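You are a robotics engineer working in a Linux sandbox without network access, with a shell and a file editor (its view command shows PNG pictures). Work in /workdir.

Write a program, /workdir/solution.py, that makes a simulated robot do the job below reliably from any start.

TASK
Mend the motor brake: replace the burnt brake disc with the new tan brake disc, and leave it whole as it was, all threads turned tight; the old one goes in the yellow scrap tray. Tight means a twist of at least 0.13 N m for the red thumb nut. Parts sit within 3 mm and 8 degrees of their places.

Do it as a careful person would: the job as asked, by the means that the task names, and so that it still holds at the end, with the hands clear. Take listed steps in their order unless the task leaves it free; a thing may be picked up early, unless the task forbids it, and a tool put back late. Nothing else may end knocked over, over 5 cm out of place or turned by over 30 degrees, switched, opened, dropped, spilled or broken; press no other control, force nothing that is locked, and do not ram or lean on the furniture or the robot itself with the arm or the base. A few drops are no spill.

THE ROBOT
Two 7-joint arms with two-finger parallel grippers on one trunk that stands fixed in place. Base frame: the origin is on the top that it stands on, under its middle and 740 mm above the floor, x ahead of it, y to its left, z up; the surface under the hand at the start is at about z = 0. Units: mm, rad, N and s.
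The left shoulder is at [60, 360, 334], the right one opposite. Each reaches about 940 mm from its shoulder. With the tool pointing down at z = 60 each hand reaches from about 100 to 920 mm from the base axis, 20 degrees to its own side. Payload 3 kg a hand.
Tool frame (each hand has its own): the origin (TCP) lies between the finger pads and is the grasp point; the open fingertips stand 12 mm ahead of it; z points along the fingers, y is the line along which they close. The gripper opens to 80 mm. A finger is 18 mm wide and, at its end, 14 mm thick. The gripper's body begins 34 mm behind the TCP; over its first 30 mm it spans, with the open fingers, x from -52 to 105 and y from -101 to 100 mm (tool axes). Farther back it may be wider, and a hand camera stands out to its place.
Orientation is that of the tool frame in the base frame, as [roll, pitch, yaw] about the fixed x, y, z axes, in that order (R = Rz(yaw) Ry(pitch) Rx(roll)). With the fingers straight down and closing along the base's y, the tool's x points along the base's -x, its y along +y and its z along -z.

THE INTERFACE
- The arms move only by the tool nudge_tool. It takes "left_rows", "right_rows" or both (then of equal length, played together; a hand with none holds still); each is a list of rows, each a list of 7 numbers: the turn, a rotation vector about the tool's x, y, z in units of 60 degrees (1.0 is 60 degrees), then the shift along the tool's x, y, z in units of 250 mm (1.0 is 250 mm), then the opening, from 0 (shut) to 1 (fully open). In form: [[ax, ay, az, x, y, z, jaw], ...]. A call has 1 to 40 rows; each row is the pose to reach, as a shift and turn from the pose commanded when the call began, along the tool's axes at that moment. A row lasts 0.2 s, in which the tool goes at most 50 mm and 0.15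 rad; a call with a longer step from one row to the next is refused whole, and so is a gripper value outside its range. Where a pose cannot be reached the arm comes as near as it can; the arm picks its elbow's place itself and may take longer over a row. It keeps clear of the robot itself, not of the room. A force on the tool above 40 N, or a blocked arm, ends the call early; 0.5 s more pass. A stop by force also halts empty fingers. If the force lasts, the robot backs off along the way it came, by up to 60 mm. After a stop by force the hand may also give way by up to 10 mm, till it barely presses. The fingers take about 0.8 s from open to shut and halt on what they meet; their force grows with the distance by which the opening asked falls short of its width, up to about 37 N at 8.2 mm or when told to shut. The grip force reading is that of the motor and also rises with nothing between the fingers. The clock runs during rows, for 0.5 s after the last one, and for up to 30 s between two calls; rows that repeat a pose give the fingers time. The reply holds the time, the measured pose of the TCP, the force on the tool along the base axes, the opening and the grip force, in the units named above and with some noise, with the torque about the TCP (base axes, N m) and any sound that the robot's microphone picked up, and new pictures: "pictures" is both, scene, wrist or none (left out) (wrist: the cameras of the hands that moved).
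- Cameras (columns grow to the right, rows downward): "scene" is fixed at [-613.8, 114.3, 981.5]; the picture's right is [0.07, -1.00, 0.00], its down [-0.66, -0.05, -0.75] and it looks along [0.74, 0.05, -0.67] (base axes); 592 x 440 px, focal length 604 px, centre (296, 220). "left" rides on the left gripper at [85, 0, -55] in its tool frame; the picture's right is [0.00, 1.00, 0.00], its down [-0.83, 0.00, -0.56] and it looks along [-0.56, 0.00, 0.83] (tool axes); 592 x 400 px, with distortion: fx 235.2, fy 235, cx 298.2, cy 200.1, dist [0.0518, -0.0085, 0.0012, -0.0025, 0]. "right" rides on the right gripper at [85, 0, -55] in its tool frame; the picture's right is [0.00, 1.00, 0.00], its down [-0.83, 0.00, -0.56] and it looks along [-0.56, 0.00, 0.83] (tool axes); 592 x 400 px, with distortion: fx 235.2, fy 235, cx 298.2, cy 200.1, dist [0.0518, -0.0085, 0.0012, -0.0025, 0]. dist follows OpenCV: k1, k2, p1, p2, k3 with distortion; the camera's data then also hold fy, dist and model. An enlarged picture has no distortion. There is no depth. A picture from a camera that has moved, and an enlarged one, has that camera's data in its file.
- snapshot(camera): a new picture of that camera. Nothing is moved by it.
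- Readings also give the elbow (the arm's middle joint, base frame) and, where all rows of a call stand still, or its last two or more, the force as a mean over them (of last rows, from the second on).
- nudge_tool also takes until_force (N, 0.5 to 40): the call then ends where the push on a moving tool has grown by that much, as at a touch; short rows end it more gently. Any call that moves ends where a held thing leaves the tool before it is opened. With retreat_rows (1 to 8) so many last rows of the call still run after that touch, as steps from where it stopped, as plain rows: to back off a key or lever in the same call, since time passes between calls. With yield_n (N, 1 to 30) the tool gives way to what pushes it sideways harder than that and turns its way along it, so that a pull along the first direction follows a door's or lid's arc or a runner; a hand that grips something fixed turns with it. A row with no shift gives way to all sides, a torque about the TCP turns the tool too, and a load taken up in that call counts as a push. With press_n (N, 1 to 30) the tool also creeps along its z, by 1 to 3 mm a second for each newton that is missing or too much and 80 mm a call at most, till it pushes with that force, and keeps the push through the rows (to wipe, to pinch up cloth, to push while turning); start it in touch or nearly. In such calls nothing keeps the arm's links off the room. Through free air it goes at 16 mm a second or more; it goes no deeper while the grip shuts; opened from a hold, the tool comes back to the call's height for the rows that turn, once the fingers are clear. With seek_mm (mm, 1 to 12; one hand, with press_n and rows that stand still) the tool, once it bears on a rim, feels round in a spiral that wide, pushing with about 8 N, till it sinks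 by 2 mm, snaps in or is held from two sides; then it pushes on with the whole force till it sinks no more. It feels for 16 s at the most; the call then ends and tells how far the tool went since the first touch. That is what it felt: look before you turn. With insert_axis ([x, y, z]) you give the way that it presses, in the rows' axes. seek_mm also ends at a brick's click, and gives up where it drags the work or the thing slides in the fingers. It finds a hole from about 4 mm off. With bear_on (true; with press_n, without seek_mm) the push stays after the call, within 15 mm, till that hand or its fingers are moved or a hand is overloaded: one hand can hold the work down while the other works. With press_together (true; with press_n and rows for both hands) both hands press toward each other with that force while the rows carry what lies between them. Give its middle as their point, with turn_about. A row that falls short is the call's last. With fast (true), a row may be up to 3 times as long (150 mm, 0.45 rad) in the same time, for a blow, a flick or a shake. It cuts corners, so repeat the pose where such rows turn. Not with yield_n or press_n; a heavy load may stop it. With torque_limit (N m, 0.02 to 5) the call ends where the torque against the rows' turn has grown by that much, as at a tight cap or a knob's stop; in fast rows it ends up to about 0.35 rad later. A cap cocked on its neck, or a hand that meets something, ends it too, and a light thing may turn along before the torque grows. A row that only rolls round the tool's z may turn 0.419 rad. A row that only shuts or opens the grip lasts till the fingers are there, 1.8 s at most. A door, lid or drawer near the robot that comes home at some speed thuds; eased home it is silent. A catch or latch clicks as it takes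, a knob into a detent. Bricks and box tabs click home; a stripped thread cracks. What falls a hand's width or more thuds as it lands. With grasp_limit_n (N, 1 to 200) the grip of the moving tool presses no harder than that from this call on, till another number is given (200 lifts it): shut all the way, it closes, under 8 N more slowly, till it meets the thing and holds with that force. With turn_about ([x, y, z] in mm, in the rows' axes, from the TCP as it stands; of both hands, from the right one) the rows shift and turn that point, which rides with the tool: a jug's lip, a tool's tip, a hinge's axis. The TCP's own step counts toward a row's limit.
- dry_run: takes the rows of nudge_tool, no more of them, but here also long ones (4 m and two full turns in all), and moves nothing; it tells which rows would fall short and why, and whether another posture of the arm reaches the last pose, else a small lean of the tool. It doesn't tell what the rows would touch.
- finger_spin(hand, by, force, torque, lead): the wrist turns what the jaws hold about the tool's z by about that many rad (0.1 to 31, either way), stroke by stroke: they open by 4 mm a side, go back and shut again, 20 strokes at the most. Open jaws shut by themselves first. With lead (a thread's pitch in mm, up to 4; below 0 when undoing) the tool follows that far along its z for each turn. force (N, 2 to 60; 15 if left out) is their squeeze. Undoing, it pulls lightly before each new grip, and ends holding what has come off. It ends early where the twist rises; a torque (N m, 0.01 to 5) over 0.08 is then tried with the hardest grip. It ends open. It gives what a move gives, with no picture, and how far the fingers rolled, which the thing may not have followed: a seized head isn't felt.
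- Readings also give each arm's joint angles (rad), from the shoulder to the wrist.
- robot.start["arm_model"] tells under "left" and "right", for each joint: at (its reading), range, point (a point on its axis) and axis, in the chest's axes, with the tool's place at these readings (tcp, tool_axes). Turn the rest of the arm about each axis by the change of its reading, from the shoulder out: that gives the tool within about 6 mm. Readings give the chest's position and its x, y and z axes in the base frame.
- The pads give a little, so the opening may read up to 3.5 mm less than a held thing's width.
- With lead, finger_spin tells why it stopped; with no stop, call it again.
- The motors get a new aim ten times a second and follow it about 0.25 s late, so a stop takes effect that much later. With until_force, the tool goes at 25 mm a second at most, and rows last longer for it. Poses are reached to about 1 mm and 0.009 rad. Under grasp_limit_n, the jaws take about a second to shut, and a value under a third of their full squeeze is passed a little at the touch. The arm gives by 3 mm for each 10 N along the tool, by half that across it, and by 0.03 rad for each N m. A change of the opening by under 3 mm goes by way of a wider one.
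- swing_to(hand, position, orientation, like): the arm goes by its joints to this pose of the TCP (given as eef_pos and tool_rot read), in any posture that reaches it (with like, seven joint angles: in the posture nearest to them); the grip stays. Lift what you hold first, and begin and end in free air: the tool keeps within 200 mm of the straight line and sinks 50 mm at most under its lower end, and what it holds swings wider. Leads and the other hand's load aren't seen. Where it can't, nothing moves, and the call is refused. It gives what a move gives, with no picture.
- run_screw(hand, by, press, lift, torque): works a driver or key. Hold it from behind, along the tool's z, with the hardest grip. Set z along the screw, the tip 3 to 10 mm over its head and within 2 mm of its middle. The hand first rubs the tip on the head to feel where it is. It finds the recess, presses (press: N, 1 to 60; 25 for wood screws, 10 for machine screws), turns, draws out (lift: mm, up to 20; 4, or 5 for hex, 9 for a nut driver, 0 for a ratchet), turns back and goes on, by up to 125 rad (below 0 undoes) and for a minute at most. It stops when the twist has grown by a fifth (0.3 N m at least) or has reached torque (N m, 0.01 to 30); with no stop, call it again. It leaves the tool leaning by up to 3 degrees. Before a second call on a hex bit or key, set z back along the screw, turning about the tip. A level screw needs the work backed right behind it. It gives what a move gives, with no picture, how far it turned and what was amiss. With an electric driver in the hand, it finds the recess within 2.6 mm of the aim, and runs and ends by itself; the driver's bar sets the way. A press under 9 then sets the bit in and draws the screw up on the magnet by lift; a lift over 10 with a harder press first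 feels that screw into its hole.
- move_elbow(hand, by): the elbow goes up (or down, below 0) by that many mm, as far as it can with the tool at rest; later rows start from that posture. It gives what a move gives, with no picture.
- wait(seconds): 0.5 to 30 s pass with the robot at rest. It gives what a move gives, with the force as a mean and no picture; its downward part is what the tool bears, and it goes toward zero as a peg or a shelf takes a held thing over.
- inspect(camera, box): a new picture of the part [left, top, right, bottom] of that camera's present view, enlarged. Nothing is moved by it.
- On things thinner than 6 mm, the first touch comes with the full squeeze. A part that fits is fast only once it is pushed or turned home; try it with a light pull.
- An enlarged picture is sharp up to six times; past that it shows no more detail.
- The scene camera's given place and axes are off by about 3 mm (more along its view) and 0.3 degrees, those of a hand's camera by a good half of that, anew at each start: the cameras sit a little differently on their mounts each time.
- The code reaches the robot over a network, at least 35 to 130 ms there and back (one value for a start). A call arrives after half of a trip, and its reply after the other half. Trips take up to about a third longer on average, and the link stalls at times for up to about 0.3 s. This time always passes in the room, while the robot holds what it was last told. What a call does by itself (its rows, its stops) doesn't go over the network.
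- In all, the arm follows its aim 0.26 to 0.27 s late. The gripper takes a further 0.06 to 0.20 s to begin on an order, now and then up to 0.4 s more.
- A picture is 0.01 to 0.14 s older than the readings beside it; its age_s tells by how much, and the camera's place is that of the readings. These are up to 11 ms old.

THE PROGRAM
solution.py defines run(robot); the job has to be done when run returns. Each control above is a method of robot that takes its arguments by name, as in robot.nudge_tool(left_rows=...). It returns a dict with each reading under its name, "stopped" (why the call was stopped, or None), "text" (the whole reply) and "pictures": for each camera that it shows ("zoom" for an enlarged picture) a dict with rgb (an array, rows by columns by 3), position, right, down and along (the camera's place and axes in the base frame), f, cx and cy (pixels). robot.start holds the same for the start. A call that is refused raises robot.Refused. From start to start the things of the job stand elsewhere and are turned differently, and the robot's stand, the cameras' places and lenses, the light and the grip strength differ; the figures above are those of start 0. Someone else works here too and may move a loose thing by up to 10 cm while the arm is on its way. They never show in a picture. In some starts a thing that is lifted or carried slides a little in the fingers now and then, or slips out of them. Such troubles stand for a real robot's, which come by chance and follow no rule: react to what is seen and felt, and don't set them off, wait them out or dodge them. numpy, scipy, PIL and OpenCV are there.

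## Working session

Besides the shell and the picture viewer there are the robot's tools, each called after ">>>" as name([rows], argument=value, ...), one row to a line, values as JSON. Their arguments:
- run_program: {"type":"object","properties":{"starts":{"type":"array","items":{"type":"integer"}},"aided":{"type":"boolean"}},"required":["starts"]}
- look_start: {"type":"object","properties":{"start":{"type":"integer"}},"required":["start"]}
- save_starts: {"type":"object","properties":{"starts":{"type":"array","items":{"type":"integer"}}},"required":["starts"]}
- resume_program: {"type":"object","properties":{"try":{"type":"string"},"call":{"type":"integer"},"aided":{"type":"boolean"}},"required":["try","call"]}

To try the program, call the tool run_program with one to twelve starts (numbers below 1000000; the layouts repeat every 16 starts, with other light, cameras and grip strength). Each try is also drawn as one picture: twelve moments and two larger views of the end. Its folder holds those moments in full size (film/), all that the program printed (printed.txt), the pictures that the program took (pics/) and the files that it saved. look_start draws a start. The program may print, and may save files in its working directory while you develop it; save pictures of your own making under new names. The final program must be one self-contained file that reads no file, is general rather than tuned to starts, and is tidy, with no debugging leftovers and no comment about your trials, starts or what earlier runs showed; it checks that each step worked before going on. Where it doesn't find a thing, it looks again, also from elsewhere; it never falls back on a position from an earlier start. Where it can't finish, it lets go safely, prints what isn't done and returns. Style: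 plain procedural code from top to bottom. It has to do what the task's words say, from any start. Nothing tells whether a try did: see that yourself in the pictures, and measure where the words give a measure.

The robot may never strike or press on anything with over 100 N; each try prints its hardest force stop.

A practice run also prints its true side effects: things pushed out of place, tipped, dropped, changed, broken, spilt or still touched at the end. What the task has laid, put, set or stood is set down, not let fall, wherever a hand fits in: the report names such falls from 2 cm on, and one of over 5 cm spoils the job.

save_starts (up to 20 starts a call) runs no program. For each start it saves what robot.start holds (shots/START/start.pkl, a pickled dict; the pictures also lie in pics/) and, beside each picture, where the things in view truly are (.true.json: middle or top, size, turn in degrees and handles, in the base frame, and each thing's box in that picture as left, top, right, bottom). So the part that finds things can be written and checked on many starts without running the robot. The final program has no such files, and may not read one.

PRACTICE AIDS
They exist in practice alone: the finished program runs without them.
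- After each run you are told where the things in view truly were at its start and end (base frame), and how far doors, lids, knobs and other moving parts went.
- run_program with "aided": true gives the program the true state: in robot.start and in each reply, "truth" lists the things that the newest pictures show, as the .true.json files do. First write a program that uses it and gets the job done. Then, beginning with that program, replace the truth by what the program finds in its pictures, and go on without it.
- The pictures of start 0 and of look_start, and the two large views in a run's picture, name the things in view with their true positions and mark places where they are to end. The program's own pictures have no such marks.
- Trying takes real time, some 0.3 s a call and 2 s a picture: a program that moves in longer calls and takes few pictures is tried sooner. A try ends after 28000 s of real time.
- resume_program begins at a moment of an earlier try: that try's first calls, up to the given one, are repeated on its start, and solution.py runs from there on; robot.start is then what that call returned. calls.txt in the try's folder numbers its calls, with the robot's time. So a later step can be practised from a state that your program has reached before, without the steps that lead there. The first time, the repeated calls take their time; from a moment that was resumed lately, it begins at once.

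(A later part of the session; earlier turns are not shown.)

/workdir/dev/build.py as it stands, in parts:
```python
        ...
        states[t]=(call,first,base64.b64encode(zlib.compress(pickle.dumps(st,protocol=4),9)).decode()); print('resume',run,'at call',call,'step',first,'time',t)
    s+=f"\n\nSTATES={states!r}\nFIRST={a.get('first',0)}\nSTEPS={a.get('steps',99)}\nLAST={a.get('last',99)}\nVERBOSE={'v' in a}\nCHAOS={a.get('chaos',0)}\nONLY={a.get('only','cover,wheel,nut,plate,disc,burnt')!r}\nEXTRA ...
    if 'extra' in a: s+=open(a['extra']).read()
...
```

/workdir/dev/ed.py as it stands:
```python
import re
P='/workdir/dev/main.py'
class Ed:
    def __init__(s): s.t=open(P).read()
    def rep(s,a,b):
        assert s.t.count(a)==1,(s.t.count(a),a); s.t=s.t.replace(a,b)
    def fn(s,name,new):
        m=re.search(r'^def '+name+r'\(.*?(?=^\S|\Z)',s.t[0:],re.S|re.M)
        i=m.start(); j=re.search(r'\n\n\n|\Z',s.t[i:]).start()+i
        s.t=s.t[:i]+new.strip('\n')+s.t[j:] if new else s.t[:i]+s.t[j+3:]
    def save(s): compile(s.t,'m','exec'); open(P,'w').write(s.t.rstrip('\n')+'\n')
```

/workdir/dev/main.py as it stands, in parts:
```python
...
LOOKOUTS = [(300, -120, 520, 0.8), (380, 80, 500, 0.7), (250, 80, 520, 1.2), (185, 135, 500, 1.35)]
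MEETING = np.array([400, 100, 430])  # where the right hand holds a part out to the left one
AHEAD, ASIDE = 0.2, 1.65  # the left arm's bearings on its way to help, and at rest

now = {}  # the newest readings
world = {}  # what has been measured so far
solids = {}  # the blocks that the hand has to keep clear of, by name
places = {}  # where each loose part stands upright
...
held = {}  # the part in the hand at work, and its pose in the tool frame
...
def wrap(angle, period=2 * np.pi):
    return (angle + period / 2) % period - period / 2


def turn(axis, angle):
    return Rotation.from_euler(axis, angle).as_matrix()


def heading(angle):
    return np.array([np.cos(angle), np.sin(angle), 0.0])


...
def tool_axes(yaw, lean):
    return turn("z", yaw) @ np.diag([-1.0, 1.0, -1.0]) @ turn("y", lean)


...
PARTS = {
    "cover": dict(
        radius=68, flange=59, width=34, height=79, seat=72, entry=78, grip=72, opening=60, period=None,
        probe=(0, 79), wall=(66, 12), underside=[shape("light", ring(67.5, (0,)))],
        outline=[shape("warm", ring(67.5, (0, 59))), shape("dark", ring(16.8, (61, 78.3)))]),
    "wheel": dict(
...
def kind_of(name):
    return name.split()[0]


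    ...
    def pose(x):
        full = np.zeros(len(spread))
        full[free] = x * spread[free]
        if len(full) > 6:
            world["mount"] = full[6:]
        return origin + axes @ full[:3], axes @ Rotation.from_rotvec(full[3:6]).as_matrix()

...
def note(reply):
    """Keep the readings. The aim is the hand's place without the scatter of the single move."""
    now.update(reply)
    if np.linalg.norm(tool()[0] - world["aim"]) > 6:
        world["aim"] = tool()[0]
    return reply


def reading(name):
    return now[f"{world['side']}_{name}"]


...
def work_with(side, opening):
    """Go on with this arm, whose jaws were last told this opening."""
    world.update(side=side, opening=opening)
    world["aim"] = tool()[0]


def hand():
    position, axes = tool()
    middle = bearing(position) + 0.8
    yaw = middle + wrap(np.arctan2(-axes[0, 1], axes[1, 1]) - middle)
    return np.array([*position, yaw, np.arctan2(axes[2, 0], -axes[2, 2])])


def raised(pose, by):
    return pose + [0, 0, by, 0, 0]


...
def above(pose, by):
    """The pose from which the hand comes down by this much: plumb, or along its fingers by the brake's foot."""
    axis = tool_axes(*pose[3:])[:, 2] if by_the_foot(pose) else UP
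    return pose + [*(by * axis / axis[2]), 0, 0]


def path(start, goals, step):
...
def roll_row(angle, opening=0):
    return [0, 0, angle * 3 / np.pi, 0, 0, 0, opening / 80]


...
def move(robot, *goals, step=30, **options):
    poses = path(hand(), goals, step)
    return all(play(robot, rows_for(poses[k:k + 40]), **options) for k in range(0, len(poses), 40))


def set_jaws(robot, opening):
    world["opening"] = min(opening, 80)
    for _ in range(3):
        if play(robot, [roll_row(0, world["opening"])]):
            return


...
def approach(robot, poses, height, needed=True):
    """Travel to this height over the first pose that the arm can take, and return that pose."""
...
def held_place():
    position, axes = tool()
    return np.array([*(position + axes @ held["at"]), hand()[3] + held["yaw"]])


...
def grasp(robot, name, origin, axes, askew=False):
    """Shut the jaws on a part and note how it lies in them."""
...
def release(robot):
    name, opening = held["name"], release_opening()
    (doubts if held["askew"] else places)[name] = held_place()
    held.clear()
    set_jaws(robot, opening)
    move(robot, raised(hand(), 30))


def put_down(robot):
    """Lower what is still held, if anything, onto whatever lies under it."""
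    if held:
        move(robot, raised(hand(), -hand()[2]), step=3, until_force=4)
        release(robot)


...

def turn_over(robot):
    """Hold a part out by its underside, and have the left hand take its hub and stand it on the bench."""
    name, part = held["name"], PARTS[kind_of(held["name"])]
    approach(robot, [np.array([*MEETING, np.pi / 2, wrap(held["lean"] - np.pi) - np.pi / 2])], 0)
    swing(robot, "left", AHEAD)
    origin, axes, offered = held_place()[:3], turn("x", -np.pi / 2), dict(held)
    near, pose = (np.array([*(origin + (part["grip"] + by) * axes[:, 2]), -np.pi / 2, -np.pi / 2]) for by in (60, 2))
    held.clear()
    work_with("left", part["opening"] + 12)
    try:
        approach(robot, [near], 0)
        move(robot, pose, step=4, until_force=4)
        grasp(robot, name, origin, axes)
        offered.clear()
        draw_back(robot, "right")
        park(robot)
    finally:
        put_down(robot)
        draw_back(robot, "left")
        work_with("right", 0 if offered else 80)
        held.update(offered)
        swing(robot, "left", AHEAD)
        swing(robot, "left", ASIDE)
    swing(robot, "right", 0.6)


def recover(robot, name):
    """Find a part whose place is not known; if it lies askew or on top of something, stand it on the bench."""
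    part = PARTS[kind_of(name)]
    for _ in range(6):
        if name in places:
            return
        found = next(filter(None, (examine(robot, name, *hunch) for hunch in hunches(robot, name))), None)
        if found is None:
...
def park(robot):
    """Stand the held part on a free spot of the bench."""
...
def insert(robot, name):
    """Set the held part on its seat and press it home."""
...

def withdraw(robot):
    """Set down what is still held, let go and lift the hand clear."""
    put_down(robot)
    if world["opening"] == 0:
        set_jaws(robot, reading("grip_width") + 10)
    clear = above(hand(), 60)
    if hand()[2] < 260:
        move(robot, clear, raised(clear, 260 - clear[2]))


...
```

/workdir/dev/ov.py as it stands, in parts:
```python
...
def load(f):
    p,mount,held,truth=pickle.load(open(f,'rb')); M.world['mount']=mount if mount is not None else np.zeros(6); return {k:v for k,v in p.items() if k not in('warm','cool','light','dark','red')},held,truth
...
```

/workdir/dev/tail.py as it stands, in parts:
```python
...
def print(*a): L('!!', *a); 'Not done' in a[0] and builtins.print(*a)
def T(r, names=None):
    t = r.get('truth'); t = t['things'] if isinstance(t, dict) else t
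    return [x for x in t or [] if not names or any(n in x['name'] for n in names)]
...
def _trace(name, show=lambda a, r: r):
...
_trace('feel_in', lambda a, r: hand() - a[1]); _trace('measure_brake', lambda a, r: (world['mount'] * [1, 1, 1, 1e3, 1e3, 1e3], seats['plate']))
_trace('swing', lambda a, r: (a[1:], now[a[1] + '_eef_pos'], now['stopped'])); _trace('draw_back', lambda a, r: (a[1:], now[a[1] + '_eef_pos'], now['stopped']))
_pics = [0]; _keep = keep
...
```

View /workdir/runs/035_start33/film.png

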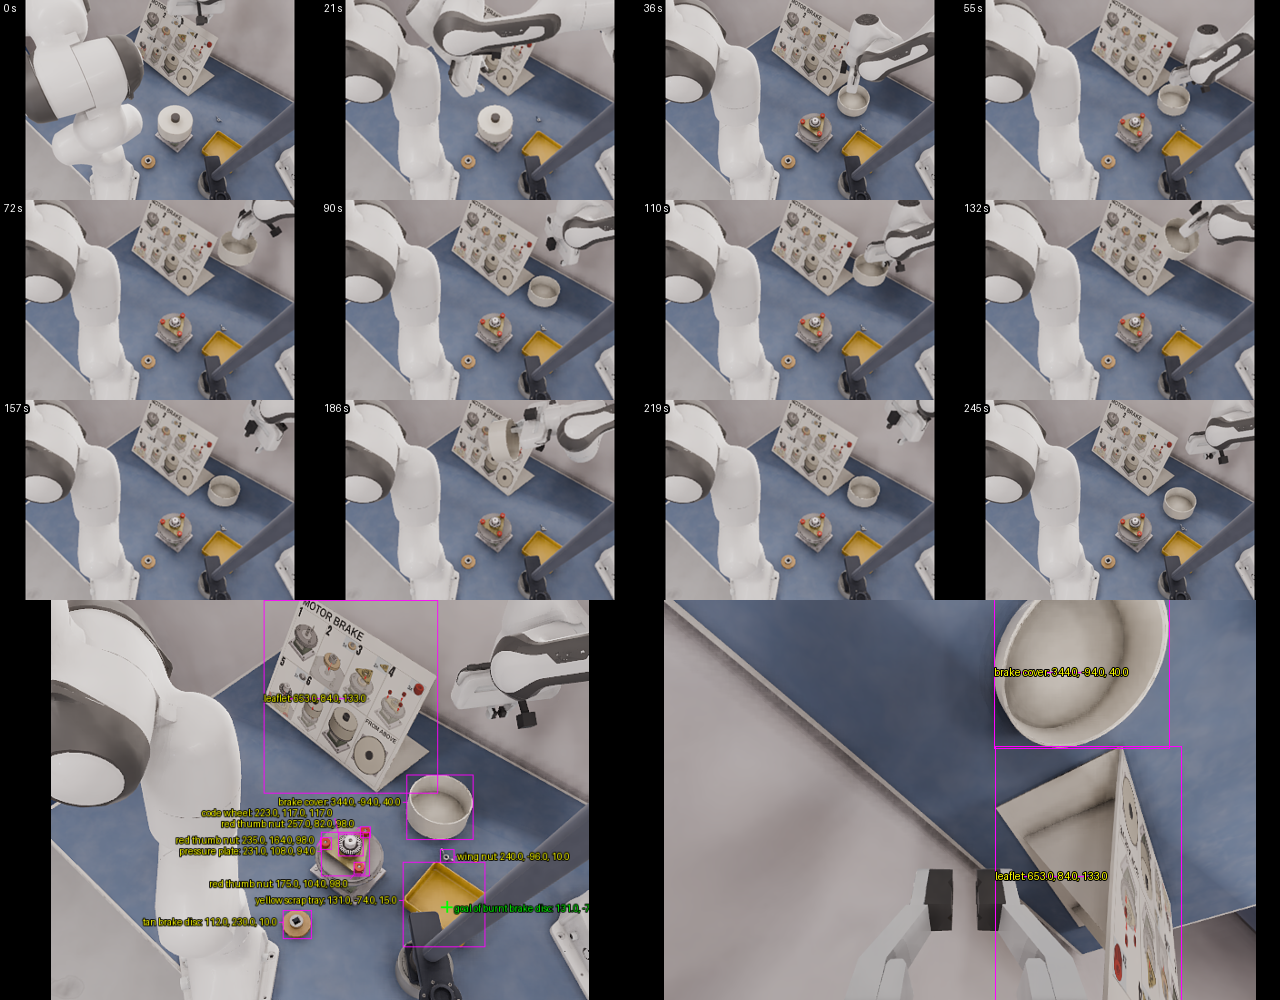

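```bash
cd /workdir; cat > dev/fk.py <<'E'
import sys,glob; sys.path.insert(0,'/workdir/dev')
from ov import *
from scipy.spatial.transform import Rotation as R
from scipy.optimize import least_squares
d=pickle.load(open(sorted(glob.glob('/workdir/shots/*/start.pkl'))[0],'rb'))
def fk(side,q):
    m=d['arm_model'][side]; Rm=np.eye(3); t=np.zeros(3); pts=[]
    for a,p,dq in zip(np.array(m['axis']),np.array(m['point']),np.array(q)-m['at']):
        pts.append(Rm@p+t+[0,0,334]); r=R.from_rotvec(a/np.linalg.norm(a)*dq).as_matrix(); t=t+Rm@(p-r@p); Rm=Rm@r
    return Rm@np.array(m['tcp'])+t+[0,0,334], Rm@np.array(m['tool_axes']).T, pts
def ik(side,pose,q0):
    def f(q):
        p,a,_=fk(side,q); return np.r_[p-pose[:3],200*R.from_matrix(a.T@M.tool_axes(*pose[3:])).as_rotvec(),20*q[2]]
    r=least_squares(f,q0); return r.x,r.cost
if __name__=='__main__':
    print(fk('right',d['right_joint angles'])[:2],d['right_eef_pos'])
    for side,pose,up in(('right',[420,90,480,np.pi/2,-np.pi/2],[.9,0,0,1.6,0,1.5,-.6]),('right',[486,90,480,np.pi/2,-np.pi/2],[.9,0,0,1.6,0,1.5,-.6]),('right',[354,90,480,np.pi/2,-np.pi/2],[.9,0,0,1.6,0,1.5,-.6]),('left',[420,280,480,-np.pi/2,-np.pi/2],[-.2,0,0,1.6,0,1.5,0]),('left',[420,110,480,-np.pi/2,-np.pi/2],[-.2,0,0,1.6,0,1.5,0])):
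        for q5 in(-1.5,1.5):
            q0=np.array(up); q0[4]=q5; q,c=ik(side,np.array(pose),q0); print(side,pose[:3],q,round(c,1),fk(side,q)[2][3].round())
E
python3 dev/fk.py
```

```text
(array([556.3 ,  65.21, 326.87]), array([[-1.,  0., -0.],
       [ 0.,  1., -0.],
       [ 0., -0., -1.]])) [555.7, 65.6, 326.8]
right [420, 90, 480] [ 3.72 -2.24  0.    2.07  1.   -1.48 -3.28] 0.0 [ 310. -197.  202.]
right [420, 90, 480] [ 0.7  -0.23 -0.    2.34  1.98  0.99 -2.23] 0.0 [  65. -356.  661.]
right [486, 90, 480] [ 0.6  -0.08 -0.    2.18  1.91  1.06 -2.19] 0.0 [ 107. -328.  656.]
right [486, 90, 480] [ 0.6  -0.08 -0.    2.18  1.91  1.06 -2.19] 0.0 [ 107. -328.  656.]
right [354, 90, 480] [ 0.82 -0.38  0.    2.48  2.06  0.89 -2.27] 0.0 [  32. -390.  658.]
right [354, 90, 480] [ 0.82 -0.38 -0.    2.48  2.06  0.89 -2.27] 0.0 [  32. -390.  658.]
left [420, 280, 480] [-0.29  0.11  0.    2.29 -1.79  4.51  0.73] 0.0 [171. 394. 639.]
left [420, 280, 480] [-0.42 -0.43  0.    2.55  1.35  1.93 -2.15] 0.0 [  7. 336. 655.]
left [420, 110, 480] [ 0.1   0.06  0.    2.34 -1.49  4.78  0.73] 0.0 [162. 350. 644.]
left [420, 110, 480] [ 0.15 -0.52  0.    2.62  1.65  1.44 -2.11] 0.0 [-24. 373. 649.]
```

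```bash
cd /workdir; cat > /tmp/e.py <<'E'
import sys,re; sys.path.insert(0,'/workdir/dev')
from ed import Ed
e=Ed()
e.rep('''MEETING = np.array([400, 100, 430])  # where the right hand holds a part out to the left one
AHEAD, ASIDE = 0.2, 1.65  # the left arm's bearings on its way to help, and at rest
''','''AHEAD, ASIDE = 0.2, 1.65  # the left arm's bearings on its way to help, and at rest
# Where the right hand holds a part out to the left one, and the postures of the arms there.
MEETING = np.array([420, 90, 480])
OFFERING, RECEIVING = [0.7, -0.2, 0, 2.3, 2.0, 1.0, -2.2], [-0.4, -0.4, 0, 2.5, 1.4, 1.9, -2.1]
''')
e.fn('draw_back','''
def perch(robot, side, yaw):
    """Swing an arm to this bearing, with its elbow on top and its hand high and upright."""
    pose = [*(world["shoulders"][side] + 480 * heading(yaw)[:2]), 620, yaw, 0]
    swing(robot, side, pose, [yaw if side == "right" else -yaw, -0.1, 0, 1.5, 0, 1.8, 0])
''')
e.fn('swing','''
def swing(robot, side, pose, like):
    *position, yaw, lean = pose
    note(robot.swing_to(hand=side, position=position, orientation=[np.pi, -lean, wrap(yaw - np.pi)], like=like))
''')
e.fn('turn_over','''
def turn_over(robot):
    """Hold a part out by its underside, and have the left hand take its hub and stand it on the bench."""
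    name, part, square = held["name"], PARTS[kind_of(held["name"])], np.pi / 2
    lean = wrap(held["lean"] - np.pi)
    position = MEETING - tool_axes(square, lean - square) @ held["at"]
    approach(robot, [np.array([*position, square, lean])], 0)
    swing(robot, "right", [*position, square, lean - square], OFFERING)
    origin, axes, offered = held_place()[:3], turn("x", -square), dict(held)
    near, pose = (np.array([*(origin + (part["grip"] + by) * axes[:, 2]), -square, -square]) for by in (110, 2))
    perch(robot, "left", AHEAD)
    swing(robot, "left", near, RECEIVING)
    held.clear()
    work_with("left", part["opening"] + 12)
    try:
        move(robot, pose, step=4, until_force=4)
        grasp(robot, name, origin, axes)
        note(robot.nudge_tool(right_rows=[roll_row(0, min(offered["width"] + 10, 80))]))
        offered.clear()
        move(robot, near, step=10)
        perch(robot, "right", 0.6)
        perch(robot, "left", AHEAD)
        park(robot)
    finally:
        if offered:
            set_jaws(robot, part["opening"] + 12)
            move(robot, near)
        withdraw(robot, 450)
        work_with("right", 0 if offered else 80)
        held.update(offered)
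        for side, yaw in (("left", AHEAD), ("left", ASIDE), ("right", 0.6)):
            perch(robot, side, yaw)
''')
e.rep('    swing(robot, "left", ASIDE)\n','    perch(robot, "left", ASIDE)\n')
e.fn('put_down','''
def withdraw(robot, height=260):
    """Set down what is still held, let go and lift the hand clear."""
    if held:
        move(robot, raised(hand(), -hand()[2]), step=3, until_force=4)
        release(robot)
    if world["opening"] == 0:
        set_jaws(robot, reading("grip_width") + 10)
    if hand()[2] < height:
        clear = above(hand(), 60)
        move(robot, clear, raised(clear, max(height - clear[2], 0)))
''')
i=e.t.rindex('def withdraw(robot):'); j=e.t.index('JOB = [')
e.t=e.t[:i]+e.t[j:]
e.save()
p='/workdir/dev/tail.py'; t=open(p).read()
t=t.replace("_trace('swing', lambda a, r: (a[1:], now[a[1] + '_eef_pos'], now['stopped'])); _trace('draw_back', lambda a, r: (a[1:], now[a[1] + '_eef_pos'], now['stopped']))","_trace('swing', lambda a, r: (a[1], now[a[1] + '_eef_pos'], np.round(now[a[1] + '_joint angles'], 1), now[a[1] + '_elbow'], now['stopped']))")
open(p,'w').write(t)
E
python3 /tmp/e.py; python3 dev/build.py at=034_start33:30:cover,032_start14:24:cover,032_start7:274:plate,031_start10:26:cover steps=1
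```

```text
resume 034_start33 at call 30 step 2 time 36.1
resume 032_start14 at call 24 step 2 time 31.6
resume 032_start7 at call 274 step 8 time 528.2
resume 031_start10 at call 26 step 2 time 31.7
271650
```

>>> resume_program(try="034_start33", call=30, aided=true)

```text
start 33: the program ran to its end; ended at 122 s after 47 calls; force stops 1, the hardest at 40 N; side effects: wing nut was pushed out of place; picture: runs/036_start33/film.png
truly, at the start (base frame, mm): tan brake disc middle [112.0, 230.0, 10.0], turned -65.0 degrees; brake cover middle [223.0, 117.0, 112.0], turned -135.0 degrees; brk scrap top [131.0, -74.0, 4.0], turned -135.0 degrees; leaflet middle [653.0, 84.0, 133.0], turned -142.0 degrees; wing nut middle [285.0, -87.0, 10.0], turned -147.0 degrees
truly, at the end (base frame, mm): tan brake disc middle [112.0, 230.0, 10.0], turned -65.0 degrees; pressure plate middle [231.0, 108.0, 94.0], turned -135.0 degrees; red thumb nut middle [257.0, 82.0, 98.0], turned -135.0 degrees; red thumb nut middle [235.0, 164.0, 98.0], turned -135.0 degrees; red thumb nut middle [175.0, 104.0, 98.0], turned -135.0 degrees; code wheel middle [223.0, 117.0, 117.0], turned -135.0 degrees; brake cover middle [408.0, -128.0, 40.0], turned 157.0 degrees; brk scrap top [131.0, -74.0, 4.0], turned -135.0 degrees
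```

```bash
cd /workdir; cut -c1-230 runs/036_start33/log.txt | sed -E 's/row [0-9, ]+\(/(/' | head -50
```

```text
 30 36.1 ===== 2 take off the cover real 0 wall 1000000000
 34 39.7 approach (([389.23, -11.53, 232.03, 1.23, 0.4 ]), 'q', ([ 0.7, 0.1, 0.2, 2.1, -0.2, 1.3, -0.3]), '')
 37 42.4 approach (([ 381.58, -125.84, 230.37, 1.75, -0.2 ]), 'q', ([ 0.7, -0.3, -0.1, 2.7, 0.2, 0.7, -1.3]), '')
 42 47.2 approach (([310.57, -81.42, 230.37, 0.27, -0.2 ]), 'q', ([ 0.4, -0.5, 0.5, 2.9, 0.2, 0.6, 0.4]), '')
 43 47.2 EXAM cover [370. -65. 40.] 25 3 -> (([366.4, -70. , 41.4]), 180) true [([366.0, -72.0, 40.0], 180)] 2s
 46 53.4 approach (([ 384.54, -133.27, 75.4 , 0.28, 0. ]), 'q', ([ 0.2, -0.1, 0.4, 2.7, 0. , 0.4, 0.3]), '')
 48 58.4 grasp ('cover', ([ 0.05, 65.56, -5.99]), (3.14), 2.9, 40.5, [0.2, -0.5, 0.0])
 53 64.6 approach (([485.56, 95.99, 480.08, 1.57, -0. ]), 'q', ([ 0.4, 0.2, 0.5, 1.4, -0.1, 1.5, -0.7]), ('HELD', 'cover', ([ 0.2, -2.7, -1.4]), 180, 2.9))
 54 68.2 swing ('right', [485.8, 95.5, 480.0], ([ 0.7, -0.1, -0.1, 2.2, 1.9, 1.1, -2.2]), [109.3, -329.5, 653.9], None)
 55 71.3 swing ('left', [530.4, 455.0, 620.4], ([-0.2, -0.1, -0. , 1.5, -0. , 1.8, 0. ]), [95.6, 368.1, 657.6], None)
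 56 75.0 swing ('left', [419.6, 271.0, 480.2], ([-0.4, -0.4, -0. , 2.6, 1.4, 1.9, -2.1]), [-0.6, 339.8, 654.1], None)
 58 82.2 grasp ('cover', ([-0.96, -0. , 75.4 ]), (0.0), 33.2, 40.6, [-1.4, -0.1, 0.1])
 61 89.7 swing ('right', [456.3, -89.2, 619.9], ([ 0.5, -0.1, 0.1, 1.5, 0. , 1.8, -0. ]), [87.8, -340.5, 660.7], None)
 62 93.9 swing ('left', [530.5, 455.5, 620.2], ([-0.2, -0.1, 0. , 1.5, 0. , 1.8, -0. ]), [97.1, 365.9, 660.5], None)
 63 93.9 dry (row 14: the arm would meet the other arm
 67 99.8 elbow [87.8, -340.5, 660.7] -> [87.8, -340.5, 660.7] tcp [ 0. -0.1 0. ]
 69 105.9 approach (([ 411.42, -127.11, 75.4 , 0.18, 0. ]), 'q', ([ 0.5, 0.5, 0.4, 2. , -0.3, 0.7, 1.3]), ('HELD', 'cover', ([-3.7, -0.2, 1.6]), 0, 33.2))
 71 107.7 > l 15 {'until_force': 3} stopped in (left hand): the force on the tool changed [411.1, -127.5, 73.8] F [-0.4, 0.2, 0.5] T -0.02 [] w 33.2
 71 110.2 lower (True_, (-1.6017176680831966))
 75 115.0 > r 0 {'hand': 'left', 'position': [(530.3319573637959), (455.3612787816294), 620], 'orientation': [3.141592653589793, 0, -2.941592653589793], 'like': [-0.2, -0.1, 0, 1.5, 0, 1.8, 0]} stopped the force on the tool passed
 75 117.0 swing ('left', [350.0, 48.7, 377.4], ([ 0.4, -0.1, 0.5, 2. , -0.1, 1.7, 0.4]), [87.5, 308.0, 657.6], 'stopped (right hand): the force on the tool passed its limit at 40 N (the readings are from after the stop) (hand on t
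 76 121.4 swing ('left', [21.5, 838.2, 619.8], ([-1.6, -0.1, -0. , 1.5, -0. , 1.8, 0. ]), [55.0, 396.5, 657.4], None)
 77 122.2 swing ('right', [456.2, -89.1, 619.8], ([ 0.5, -0.1, 0.1, 1.5, 0. , 1.8, -0. ]), [89.6, -338.3, 659.4], None)
 77 122.2 ===== end real 118 wall 253
```

```bash
cd /workdir; wc -l dev/main.py; sed -n 1,420p dev/main.py
```

```text
1426 dev/main.py
"""Mend the motor brake with the right arm and its hand camera; the left arm helps to turn a fallen part over.

Lengths are in mm and angles in rad. A hand pose is [x, y, z, yaw, lean]: yaw is
the way the hand camera faces, lean tips the hand away from the camera's side.
A part's place is [x, y, z, yaw], taken at the middle of its underside.
"""
import cv2
import numpy as np
from scipy.linalg import null_space
from scipy.optimize import least_squares
from scipy.spatial.transform import Rotation

UP = np.array([0.0, 0.0, 1.0])
THIRD = 2 * np.pi / 3
STUDS = 49.0 * np.array([[np.cos(k * THIRD), np.sin(k * THIRD), 0] for k in range(3)])
NUTS = ["nut 1", "nut 2", "nut 3"]
STROKE = 1.66  # the widest turn of a nut that keeps the fingers off the plate's boss
THREAD = 6.2  # how far a nut rises till it is free; its pitch is 1
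WRIST = 207.0  # how far the wrist lies behind the TCP
CAMERA = np.array([85.0, 0.0, -55.0])  # in the tool frame
CAMERA_AXES = np.array([[0, -0.83, -0.56], [1, 0, 0], [0, -0.56, 0.83]])  # its right, down and along, as columns
SIGHT = np.array([-0.39, 0.0, 0.92])  # a line of sight that passes clear of the fingers
LEANS = sorted(0.06 * np.arange(-8, 9), key=abs)
CELL = 3.0
GRID = np.stack(np.meshgrid(np.arange(-200, 900, CELL), np.arange(-550, 700, CELL), indexing="ij"), -1)
# Where the hand camera looks straight down on the bench: x, y, z and yaw.
LOOKOUTS = [(300, -120, 520, 0.8), (380, 80, 500, 0.7), (250, 80, 520, 1.2), (185, 135, 500, 1.35)]
AHEAD, ASIDE = 0.2, 1.65  # the left arm's bearings on its way to help, and at rest
# Where the right hand holds a part out to the left one, and the postures of the arms there.
MEETING = np.array([420, 90, 480])
OFFERING, RECEIVING = [0.7, -0.2, 0, 2.3, 2.0, 1.0, -2.2], [-0.4, -0.4, 0, 2.5, 1.4, 1.9, -2.1]

now = {}  # the newest readings
world = {}  # what has been measured so far
solids = {}  # the blocks that the hand has to keep clear of, by name
places = {}  # where each loose part stands upright
doubts = {}  # where a part was last, if it is not known how it lies
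seats = {}  # where each part belongs
held = {}  # the part in the hand at work, and its pose in the tool frame


# ---------------------------------------------------------------- geometry

def wrap(angle, period=2 * np.pi):
    return (angle + period / 2) % period - period / 2


def turn(axis, angle):
    return Rotation.from_euler(axis, angle).as_matrix()


def heading(angle):
    return np.array([np.cos(angle), np.sin(angle), 0.0])


def yaw_of(axes):
    return np.arctan2(axes[1, 0], axes[0, 0])


def tool_axes(yaw, lean):
    return turn("z", yaw) @ np.diag([-1.0, 1.0, -1.0]) @ turn("y", lean)


def lattice(xs, ys, zs):
    return np.stack(np.meshgrid(xs, ys, zs), -1).reshape(-1, 3)


def ring(radius, heights, at=(0, 0, 0)):
    """Points round a circle, on each of the heights."""
    return np.array([at + radius * heading(a) + z * UP for z in heights for a in np.arange(64) * np.pi / 32])


def shape(shade, *rings):
    """A convex shape spanned by rings, with the shade by which it stands out in a picture."""
    return np.concatenate(rings), shade


# radius and flange: the size of its lower step; width and height: of its hub; seat: its underside when
# fitted; entry: its underside where it meets the fit; grip: the TCP over its underside; opening: of
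# the jaws round it; period: its symmetry, if its turn matters; probe: the opening with which its
# height is felt, and the level that the fingertips meet; outline: its rim, then what shows on its top;
# underside: what shows on its underside; wall: how far out and how deep it is pinched from below.
PARTS = {
    "cover": dict(
        radius=68, flange=59, width=34, height=79, seat=72, entry=78, grip=72, opening=60, period=None,
        probe=(0, 79), wall=(66, 12), underside=[shape("light", ring(67.5, (0,)))],
        outline=[shape("warm", ring(67.5, (0, 59))), shape("dark", ring(16.8, (61, 78.3)))]),
    "wheel": dict(
        radius=24, flange=2, width=21, height=17, seat=108, entry=121, grip=15.5, opening=36, period=None,
        probe=(0, 17),
        outline=[shape("dark", ring(23.85, (0.5, 2.3))), shape("light", ring(10.85, (2.3, 16.9)))]),
    "nut": dict(
        radius=10, flange=14, width=19, height=14, seat=91, entry=104, grip=14.5, opening=27, period=None,
        probe=(6, 14), underside=[shape("light", ring(6.8, (0.3,)))],
        outline=[shape("red", ring(9.75, (3.6, 13.6)), ring(6.8, (0.3,)))]),
    "plate": dict(
        radius=58, flange=5, width=46, height=17, seat=86, entry=104, grip=19, opening=56, period=THIRD,
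        probe=(56, 5), wall=(23, 1),
        outline=[shape("warm", *[ring(9, (2.5, 4.8), stud) for stud in STUDS])]),
    "disc": dict(
        radius=28, flange=8, width=25, height=19, seat=78, entry=121, grip=21, opening=38, period=np.pi / 2,
        probe=(38, 8),
        outline=[shape("warm", ring(27.95, (0, 7.6))), shape("cool", ring(13, (18.6,)))]),
}
PARTS["burnt"] = dict(PARTS["disc"], outline=[shape("dark", ring(27.95, (0, 7.6)))])
TRAY = [shape("warm", *[ring(12, (0, 30), corner) for corner in lattice([-58, 58], [-48, 48], [0])])]
# Points on the gripper's body, on its camera and round the wrist, in the tool frame.
GRIPPER = np.concatenate([
    lattice([-20, -10, 0, 10, 20], np.linspace(-101, 101, 21), [-35]),
    lattice([-23, 23], np.linspace(-101, 101, 21), [-47, -60, -80, -110]),
    lattice([-27, 27], np.linspace(-40, 40, 9), [-47, -58]),
    lattice([-31, 31], np.linspace(-40, 40, 9), [-70, -95]),
    lattice([-53, -42, -32], np.linspace(-17, 17, 5), [-45, -58, -70, -84]),
    *[lattice([x], np.linspace(-13, 13, 4), [z]) for x, z in ((75, -62), (85, -56), (95, -50), (102, -59), (108, -68))],
    lattice([40, 50, 60, 70], [0], [-75]),
    ring(70, [-150])[::4],
    ring(55, [-WRIST])[::4],
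])


def fingers(opening, margin=0):
    """The corners of each finger, in the tool frame."""
    across = [-9 - margin, 9 + margin]
    corners = np.concatenate([lattice(across, [-margin, 15 + margin], [12 + margin, -8]), lattice(across, [28 + margin], [-24]),
                              lattice(across, [14 - margin, 33 + margin], [-36])]) + [0, opening / 2, 0]
    return corners, corners * [1, -1, 1]


def kind_of(name):
    return name.split()[0]


def on_brake(name):
    return name in places and places[name][2] > 40


def loose_seat(name):
    """Where a part rests when it is merely laid in its place."""
    return seats[name] + [0, 0, THREAD * (kind_of(name) == "nut"), 0]


def fitted():
    """The names of the brake and of the parts on it."""
    return ["brake"] + [name for name in places if on_brake(name)]


def in_tray(point):
    return gap(np.array([*point[:2], 0]), world["tray"]) < 0


# ---------------------------------------------------------------- pictures

def camera_frame(picture):
    """The camera's place and axes, with the measured error of its mount taken out."""
    axes = np.column_stack([picture["right"], picture["down"], picture["along"]])
    fix = world["mount"]
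    return picture["position"] + axes @ fix[:3], axes @ Rotation.from_rotvec(fix[3:]).as_matrix()


def project(picture, points):
    eye, axes = camera_frame(picture)
    d = (points - eye) @ axes
    x, y = np.moveaxis(d[..., :2] / np.maximum(d[..., 2:], 1.0), -1, 0).clip(-2, 2)
    if "dist" in picture:
        k1, k2, p1, p2, k3 = picture["dist"]
        r2 = x * x + y * y
        gain = 1 + r2 * (k1 + r2 * (k2 + r2 * k3))
        x, y = x * gain + 2 * p1 * x * y + p2 * (r2 + 2 * x * x), y * gain + p1 * (r2 + 2 * y * y) + 2 * p2 * x * y
    return np.stack([picture["f"] * x + picture["cx"], picture.get("fy", picture["f"]) * y + picture["cy"]], -1)


def shade_of(picture, shade):
    """One number for each pixel that grows with the named shade; none where the fingers show."""
    if shade not in picture:
        r, g, b = cv2.GaussianBlur(picture["rgb"].astype(np.float32), (0, 0), 0.8).transpose(2, 0, 1)
        warm, light = (r - b) / (r + b + 30), np.log(r + g + b + 60) / 3
        unstriped = cv2.morphologyEx(light, cv2.MORPH_OPEN, cv2.getStructuringElement(cv2.MORPH_ELLIPSE, (11, 11)))
        red = (r - g - 0.6 * np.maximum(g - b, 0)) / (r + g + 30)
        (eye, axes), mask = camera_frame(picture), np.ones_like(r)
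        for finger in fingers(picture["opening"], 2):
            corners = project(picture, eye + (finger - CAMERA) @ CAMERA_AXES @ axes.T)
            cv2.fillConvexPoly(mask, cv2.convexHull(corners.astype(np.int32)), np.nan)
        picture.update(warm=warm * mask, cool=-warm * mask, light=light * mask, dark=-unstriped * mask, red=red * mask)
    return picture[shade]


def sample(picture, shade, pixels):
    pixels = pixels.astype(np.float32)
    return cv2.remap(shade_of(picture, shade), pixels[..., 0], pixels[..., 1], cv2.INTER_LINEAR, borderValue=np.nan)


def plan_view(picture, z):
    """What the picture shows on the level z, as maps over GRID."""
    pixels = project(picture, np.dstack([GRID, np.full(GRID.shape[:2], z)]))
    warm, red, light = (sample(picture, shade, pixels) for shade in ("warm", "red", "light"))
    blue = np.nanpercentile(picture["warm"], 15)
    bench = warm < 0.5 * blue
    other = np.isfinite(warm) & ~bench
    return dict(bench=bench, other=other, light=np.nan_to_num(light, nan=np.nanmedian(picture["light"])), red=red > 0.12,
                warm=(warm > 0.08) & (red < 0.16), grey=other & (warm < 0.08))


def around(layer, inner, outer):
    """The mean of a map over a ring about each cell."""
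    steps = np.arange(-int(outer / CELL), int(outer / CELL) + 1) * CELL
    distance = np.hypot(*np.meshgrid(steps, steps))
    kernel = ((distance >= inner) & (distance <= outer)).astype(np.float32)
    return cv2.filter2D(layer.astype(np.float32), -1, kernel / kernel.sum(), borderType=cv2.BORDER_CONSTANT)


def likeness(kind, picture):
    """A map of how well a thing of this kind on the bench, or the fitted cover, explains the picture."""
    if kind in ("cover", "brake"):
        v = plan_view(picture, 59 + (PARTS["cover"]["seat"] if kind == "brake" else 0))
        knob = np.clip(10 * (around(v["light"], 32, 60) - around(v["light"], 0, 14)), 0, 1)
        marks = knob * around(world["room"] == 0, 0, 50) if kind == "brake" else 0.8 + 0.2 * knob
        return around(v["other"], 30, 62) ** 4 * marks * np.clip(2.2 * around(v["bench"], 73, 84), 0, 1)
    if kind == "tray":
        v = plan_view(picture, 25)
        return around(v["warm"], 0, 62) - around(v["warm"], 95, 110)
    v = plan_view(picture, 2 if kind == "wheel" else 7)
    ground = v["bench"] | v["warm"]
    if kind == "nut":
        return (around(v["red"], 0, 8) - around(v["red"], 16, 22)) * np.clip(3 * around(ground, 18, 30), 0, 1)
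    if kind == "clutter":
        return np.clip(2 * around(v["grey"], 0, 8), 0, 1) * around(v["bench"], 24, 32) ** 6
    if kind == "burnt":
        darker = np.clip(8 * (around(v["light"], 33, 40) - around(v["light"], 0, 24)), 0, 1)
        return darker * around(v["other"], 0, 24) ** 2 * around(ground, 33, 40) ** 3
    if kind == "wheel":
        return around(v["grey"], 0, 21) ** 2 * np.clip(1.3 * around(v["bench"], 30, 38), 0, 1)
    if kind == "plate":
        return around(v["warm"], 18, 32) * np.clip(4 * around(v["warm"], 36, 48), 0, 1) - around(v["warm"], 64, 74)
    return (around(v["warm"], 16, 26) - 0.5 * around(v["warm"], 0, 8) - 2 * around(v["warm"], 33, 42)) \
        * np.clip(3 * around(v["bench"], 33, 42), 0, 1)


def hidden(picture, blocks):
    """A map of the bench that lies under these blocks, or behind them as the picture sees it."""
    cells, eye = np.dstack([GRID, np.zeros(GRID.shape[:2])]), picture["position"]
    return np.any([gap(cells + z / eye[2] * (eye - cells), block) < -6
                   for block in blocks for z in np.arange(0, min(block[2], eye[2]), 31)], axis=0)


def spots(kind, pictures, taken=()):
    """Roughly where such a thing may stand within the arm's reach, apart from the taken blocks; likeliest first."""
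    blocks = [*solids["robot"], *solids["leaflet"], *taken]
    score = np.max([likeness(kind, picture) * ~hidden(picture, blocks) for picture in pictures], axis=0)
    score[(GRID[..., 0] < -60) | (world["edge"] == 0) | (np.linalg.norm(GRID - shoulder(), axis=-1) > 850)] = 0
    score, found = cv2.GaussianBlur(score, (0, 0), 1.0), []
    while score.max() > 0.45 and len(found) < 3:
        near = np.linalg.norm(GRID - GRID[np.unravel_index(score.argmax(), score.shape)], axis=-1) < 35
        found.append(np.array([*GRID[near & (score > 0.9 * score.max())].mean(axis=0), 0]))
        score[near] = 0
    return found


def map_bench(pictures):
    """Note where the bench is bare, and where the leaflet stands on it."""
    views = [plan_view(picture, 0) for picture in pictures]
    bare = np.any([v["bench"] for v in views], axis=0)
    covered = np.any([v["other"] for v in views], axis=0) & ~bare
    _, labels, stats, _ = cv2.connectedComponentsWithStats(
        cv2.morphologyEx(bare.astype(np.uint8), cv2.MORPH_OPEN, np.ones((3, 3))))
    bare = labels == 1 + stats[1:, cv2.CC_STAT_AREA].argmax()
    world["room"] = CELL * cv2.distanceTransform(bare.astype(np.uint8), cv2.DIST_L2, 5)
    top = cv2.fillConvexPoly(np.zeros(bare.shape, np.uint8), cv2.convexHull(cv2.findNonZero(bare.astype(np.uint8))), 1)
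    world["edge"] = CELL * cv2.distanceTransform(top, cv2.DIST_L2, 5)
    best, middle = 1.2, (np.array(bare.shape) - 1) / 2
    cells = np.stack(np.meshgrid(np.arange(520), np.arange(520), indexing="ij"), -1) - 260.0
    for yaw in np.radians(np.arange(-100, 101, 2)):
        at = (cells @ turn("z", yaw)[:2, :2].T + middle).astype(np.float32)
        free, full = (cv2.remap(m.astype(np.float32), at[..., 1], at[..., 0], cv2.INTER_LINEAR) for m in (bare, covered))
        score = (patch(free, -110, 0, 20, 400) + patch(free, -80, 224, 30, 20) / 2 + patch(free, -80, -224, 30, 20) / 2
                 + patch(full, -85, 0, 20, 410) - 1 - 4 * patch(free, 0, 0, 185, 410))
        if score.max() > best:
            best, index = score.max(), np.unravel_index(score.argmax(), score.shape)
            solids["leaflet"] = [solid(GRID[0, 0] + CELL * at[index], 14, 275, yaw, (96, 207), slope=1.8)]


def patch(layer, x, y, length, width):
    """The mean of a map over a rectangle whose middle lies at x, y from each cell."""
    mean = cv2.blur(layer, (int(width / CELL) | 1, int(length / CELL) | 1))
    return np.roll(mean, (-round(x / CELL), -round(y / CELL)), axis=(0, 1))


def silhouette(picture, points, origin, axes, count=64):
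    """The points of a convex shape that show as its edge, and their outward normals; in its own frame."""
    eye, middle = axes.T @ (camera_frame(picture)[0] - origin), points.mean(axis=0)
    flat = (points - eye) @ null_space([middle - eye]) / ((points - eye) @ (middle - eye))[:, None]
    loop = cv2.convexHull((1e6 * flat).astype(np.float32), returnPoints=False)[:, 0]
    loop = np.append(loop, loop[0])
    lengths = np.append(0, np.cumsum(np.linalg.norm(np.diff(flat[loop], axis=0), axis=1)))
    steps = (np.arange(count) + 0.5) * lengths[-1] / count
    edge = np.column_stack([np.interp(steps, lengths, column) for column in points[loop].T])
    normals = np.cross(np.diff(points[loop], axis=0)[np.searchsorted(lengths, steps) - 1], edge - eye)
    return edge, normals * (np.sign(np.sum(normals * (edge - middle), axis=1)) / np.linalg.norm(normals, axis=1))[:, None]


def find_edges(picture, curve, origin, axes, reach):
    """Search across the edge of a shape for the sharpest fall of its shade.

    Returns the points at which one is found, its pixels, the steps across it in mm for
    each pixel, and how many points were in view.
    """
    edge, normals = silhouette(picture, curve[0], origin, axes)
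    points = origin + edge @ axes.T
    pixels = project(picture, points)
    across = project(picture, points + normals @ axes.T) - pixels
    scale = np.linalg.norm(across, axis=1, keepdims=True) + 1e-9
    across = across / scale
    steps = np.linspace(-1, 1, 61) * max(reach * scale.mean(), 3.5)
    values = sample(picture, curve[1], pixels[:, None] + steps[:, None] * across[:, None])
    fall = (values[:, :-2] - values[:, 2:]) / (steps[2] - steps[0])
    shown = np.isfinite(fall).all(axis=1)
    fall = np.nan_to_num(fall)
    best, steepest = fall.argmax(axis=1), fall.max(axis=1)
    steps = steps[1:-1]
    weight = np.clip(fall - 0.6 * steepest[:, None], 0, None) * (np.abs(steps - steps[best, None]) < 2.5)
    offset = weight @ steps / (weight.sum(axis=1) + 1e-9)
    found = shown & (steepest > 0.006) & (best > 0) & (best < len(steps) - 1)
    return edge[found], (pixels + offset[:, None] * across)[found], (across / scale)[found], shown.sum()


def fit_outline(pictures, outline, origin, axes, spread, reach, slack=0.45):
    """Fit a pose to the edges in the pictures; return it and the share of the outline that agrees.

    spread is the expected error of the shift and of the turn along the axes (0 holds one fixed).
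    With six numbers more, the error of the camera's mount is fitted as well.
    """
    spread = np.array(spread, float)
    free = np.flatnonzero(spread)
    views = [(picture, curve) for picture in pictures for curve in outline]

    def pose(x):
        full = np.zeros(len(spread))
        full[free] = x * spread[free]
        if len(full) > 6:
            world["mount"] = full[6:]
        return origin + axes @ full[:3], axes @ Rotation.from_rotvec(full[3:6]).as_matrix()

    def misses(x):
        at, turned = pose(x)
        return np.concatenate([np.sum((project(picture, at + edge @ turned.T) - pixels) * across, axis=1)
                               for (picture, _), (edge, pixels, across, _) in zip(views, edges)])

    def cost(x):
        miss = misses(x) / (0.15 * max(span, 1))
        return np.concatenate([0.5 * np.sign(miss) * np.sqrt(np.log1p(miss ** 2)), x])

    x = np.zeros(len(free))
    for span in (reach, reach, reach / 2, reach / 4 + slack, 2 * slack, 2 * slack):
        edges = [find_edges(*view, *pose(x), span) for view in views]
        x = least_squares(cost, x, max_nfev=10).x
    slack = np.maximum(slack, 0.8 * np.linalg.norm(np.concatenate([edge[2] for edge in edges]), axis=1))
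    share = np.sum(np.abs(misses(x)) < slack) / max(sum(edge[3] for edge in edges), 30)
    return (*pose(x), share)


def slack_of(kind):
    """How far an edge may lie off a part's outline and still agree with it."""
    return max(0.45, PARTS[kind]["radius"] / 55)


def contrast(pictures, outline, origins, axes, band):
    """For each origin, the share of the outline along which the shade falls within a band."""
    falls = []
    for picture in pictures:
        for points, shade in outline:
            edge, normals = silhouette(picture, points, origins.mean(axis=0), axes, 20)
            inner, outer = (sample(picture, shade, project(picture, origins[:, None] + (edge + side * normals) @ axes.T))
                            for side in (-band, band))
            falls.append(np.nan_to_num(np.clip((inner - outer) / 0.1, -1, 1)))
    return np.mean(falls, axis=(0, 2))


def attitudes(kind):
    """The ways in which a part may lie, as axes."""
    tilts = {"cover": (0, 0.2, 0.4, np.pi / 2, 2.8, np.pi), "plate": (0, 0.2, 0.4, 2.8, np.pi)}
    yaws = np.arange(0, THIRD, 0.21) if kind == "plate" else [0]
    return [turn("z", way) @ turn("y", tilt) @ turn("z", yaw - way)
            for tilt in tilts.get(kind, np.linspace(0, np.pi, 11)) for yaw in yaws
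            for way in np.linspace(0, 2 * np.pi, 1 + int(13 * np.sin(tilt)), endpoint=False)]


def fit_fallen(pictures, kind, point, reach):
    """The origin and axes of a part within reach of a point, however it lies; None if none is there."""
    part, guesses, fits = PARTS[kind], [], []
    others = [place[:3] + part["height"] / 2 * UP for name, place in places.items() if kind_of(name) == kind]

    def depth(origins, axes):
        """How far the part would reach into the bench, the brake's body or another of its kind."""
        spine = np.array([origins + share * part["height"] * axes[:, 2] for share in (0, 0.5, 1)])
        return np.max([-floor_of(kind, origins, axes), *-gap(spine, solid(seats["cover"], 55, 66))]
                      + [18 - np.linalg.norm(spine[1] - other, axis=-1) for other in others], axis=0)

    for axes in attitudes(kind):
        face = part["outline"][1:] if axes[2, 2] > 0 else part.get("underside", [])
        outline = part["outline"][:1] + face * bool(abs(axes[2, 2]) > 0.7)
        origin = point - part["height"] / 2 * axes[:, 2]
        for span in (reach, reach / 4):
            origins = origin + lattice(*[np.linspace(-span, span, 13)] * 3)
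            score = contrast(pictures, outline, origins, axes, span / 10 + 1) - 2 * (depth(origins, axes) > 2 + span / 10)
            origin = origins[score.argmax()]
        guesses.append((score.max(), round(axes[2, 2], 2), outline, origin, axes))
    guesses.sort(key=lambda guess: -guess[0])
    for rank, (_, tilt, outline, *pose) in enumerate(guesses):
        if rank < 6 or all(tilt != better[1] for better in guesses[:rank]):
            span = max(4, part["radius"] / 6)
            spread = [span, span, span, 0.2, 0.2, 0.2 * (kind == "plate")]
            origin, axes, share = fit_outline(pictures, outline, *pose, spread, span, slack_of(kind))
            sunk = max(depth(origin, axes) - 1 - part["radius"] / 40, 0)
            afloat = 7 < floor_of(kind, origin, axes) < 40
            fits.append((share + 0.1 * len(outline) - 0.25 * sunk - 0.12 * afloat + 0.03 * axes[2, 2], origin, axes))
    merit, origin, axes = max(fits, key=lambda fit: fit[0])
    return (origin, axes) if merit > 0.68 else None


def level_view(picture, shade, origin, axes, radius):
    """A round patch of a part's plane as seen from above, with each pixel's place as a complex number."""
```

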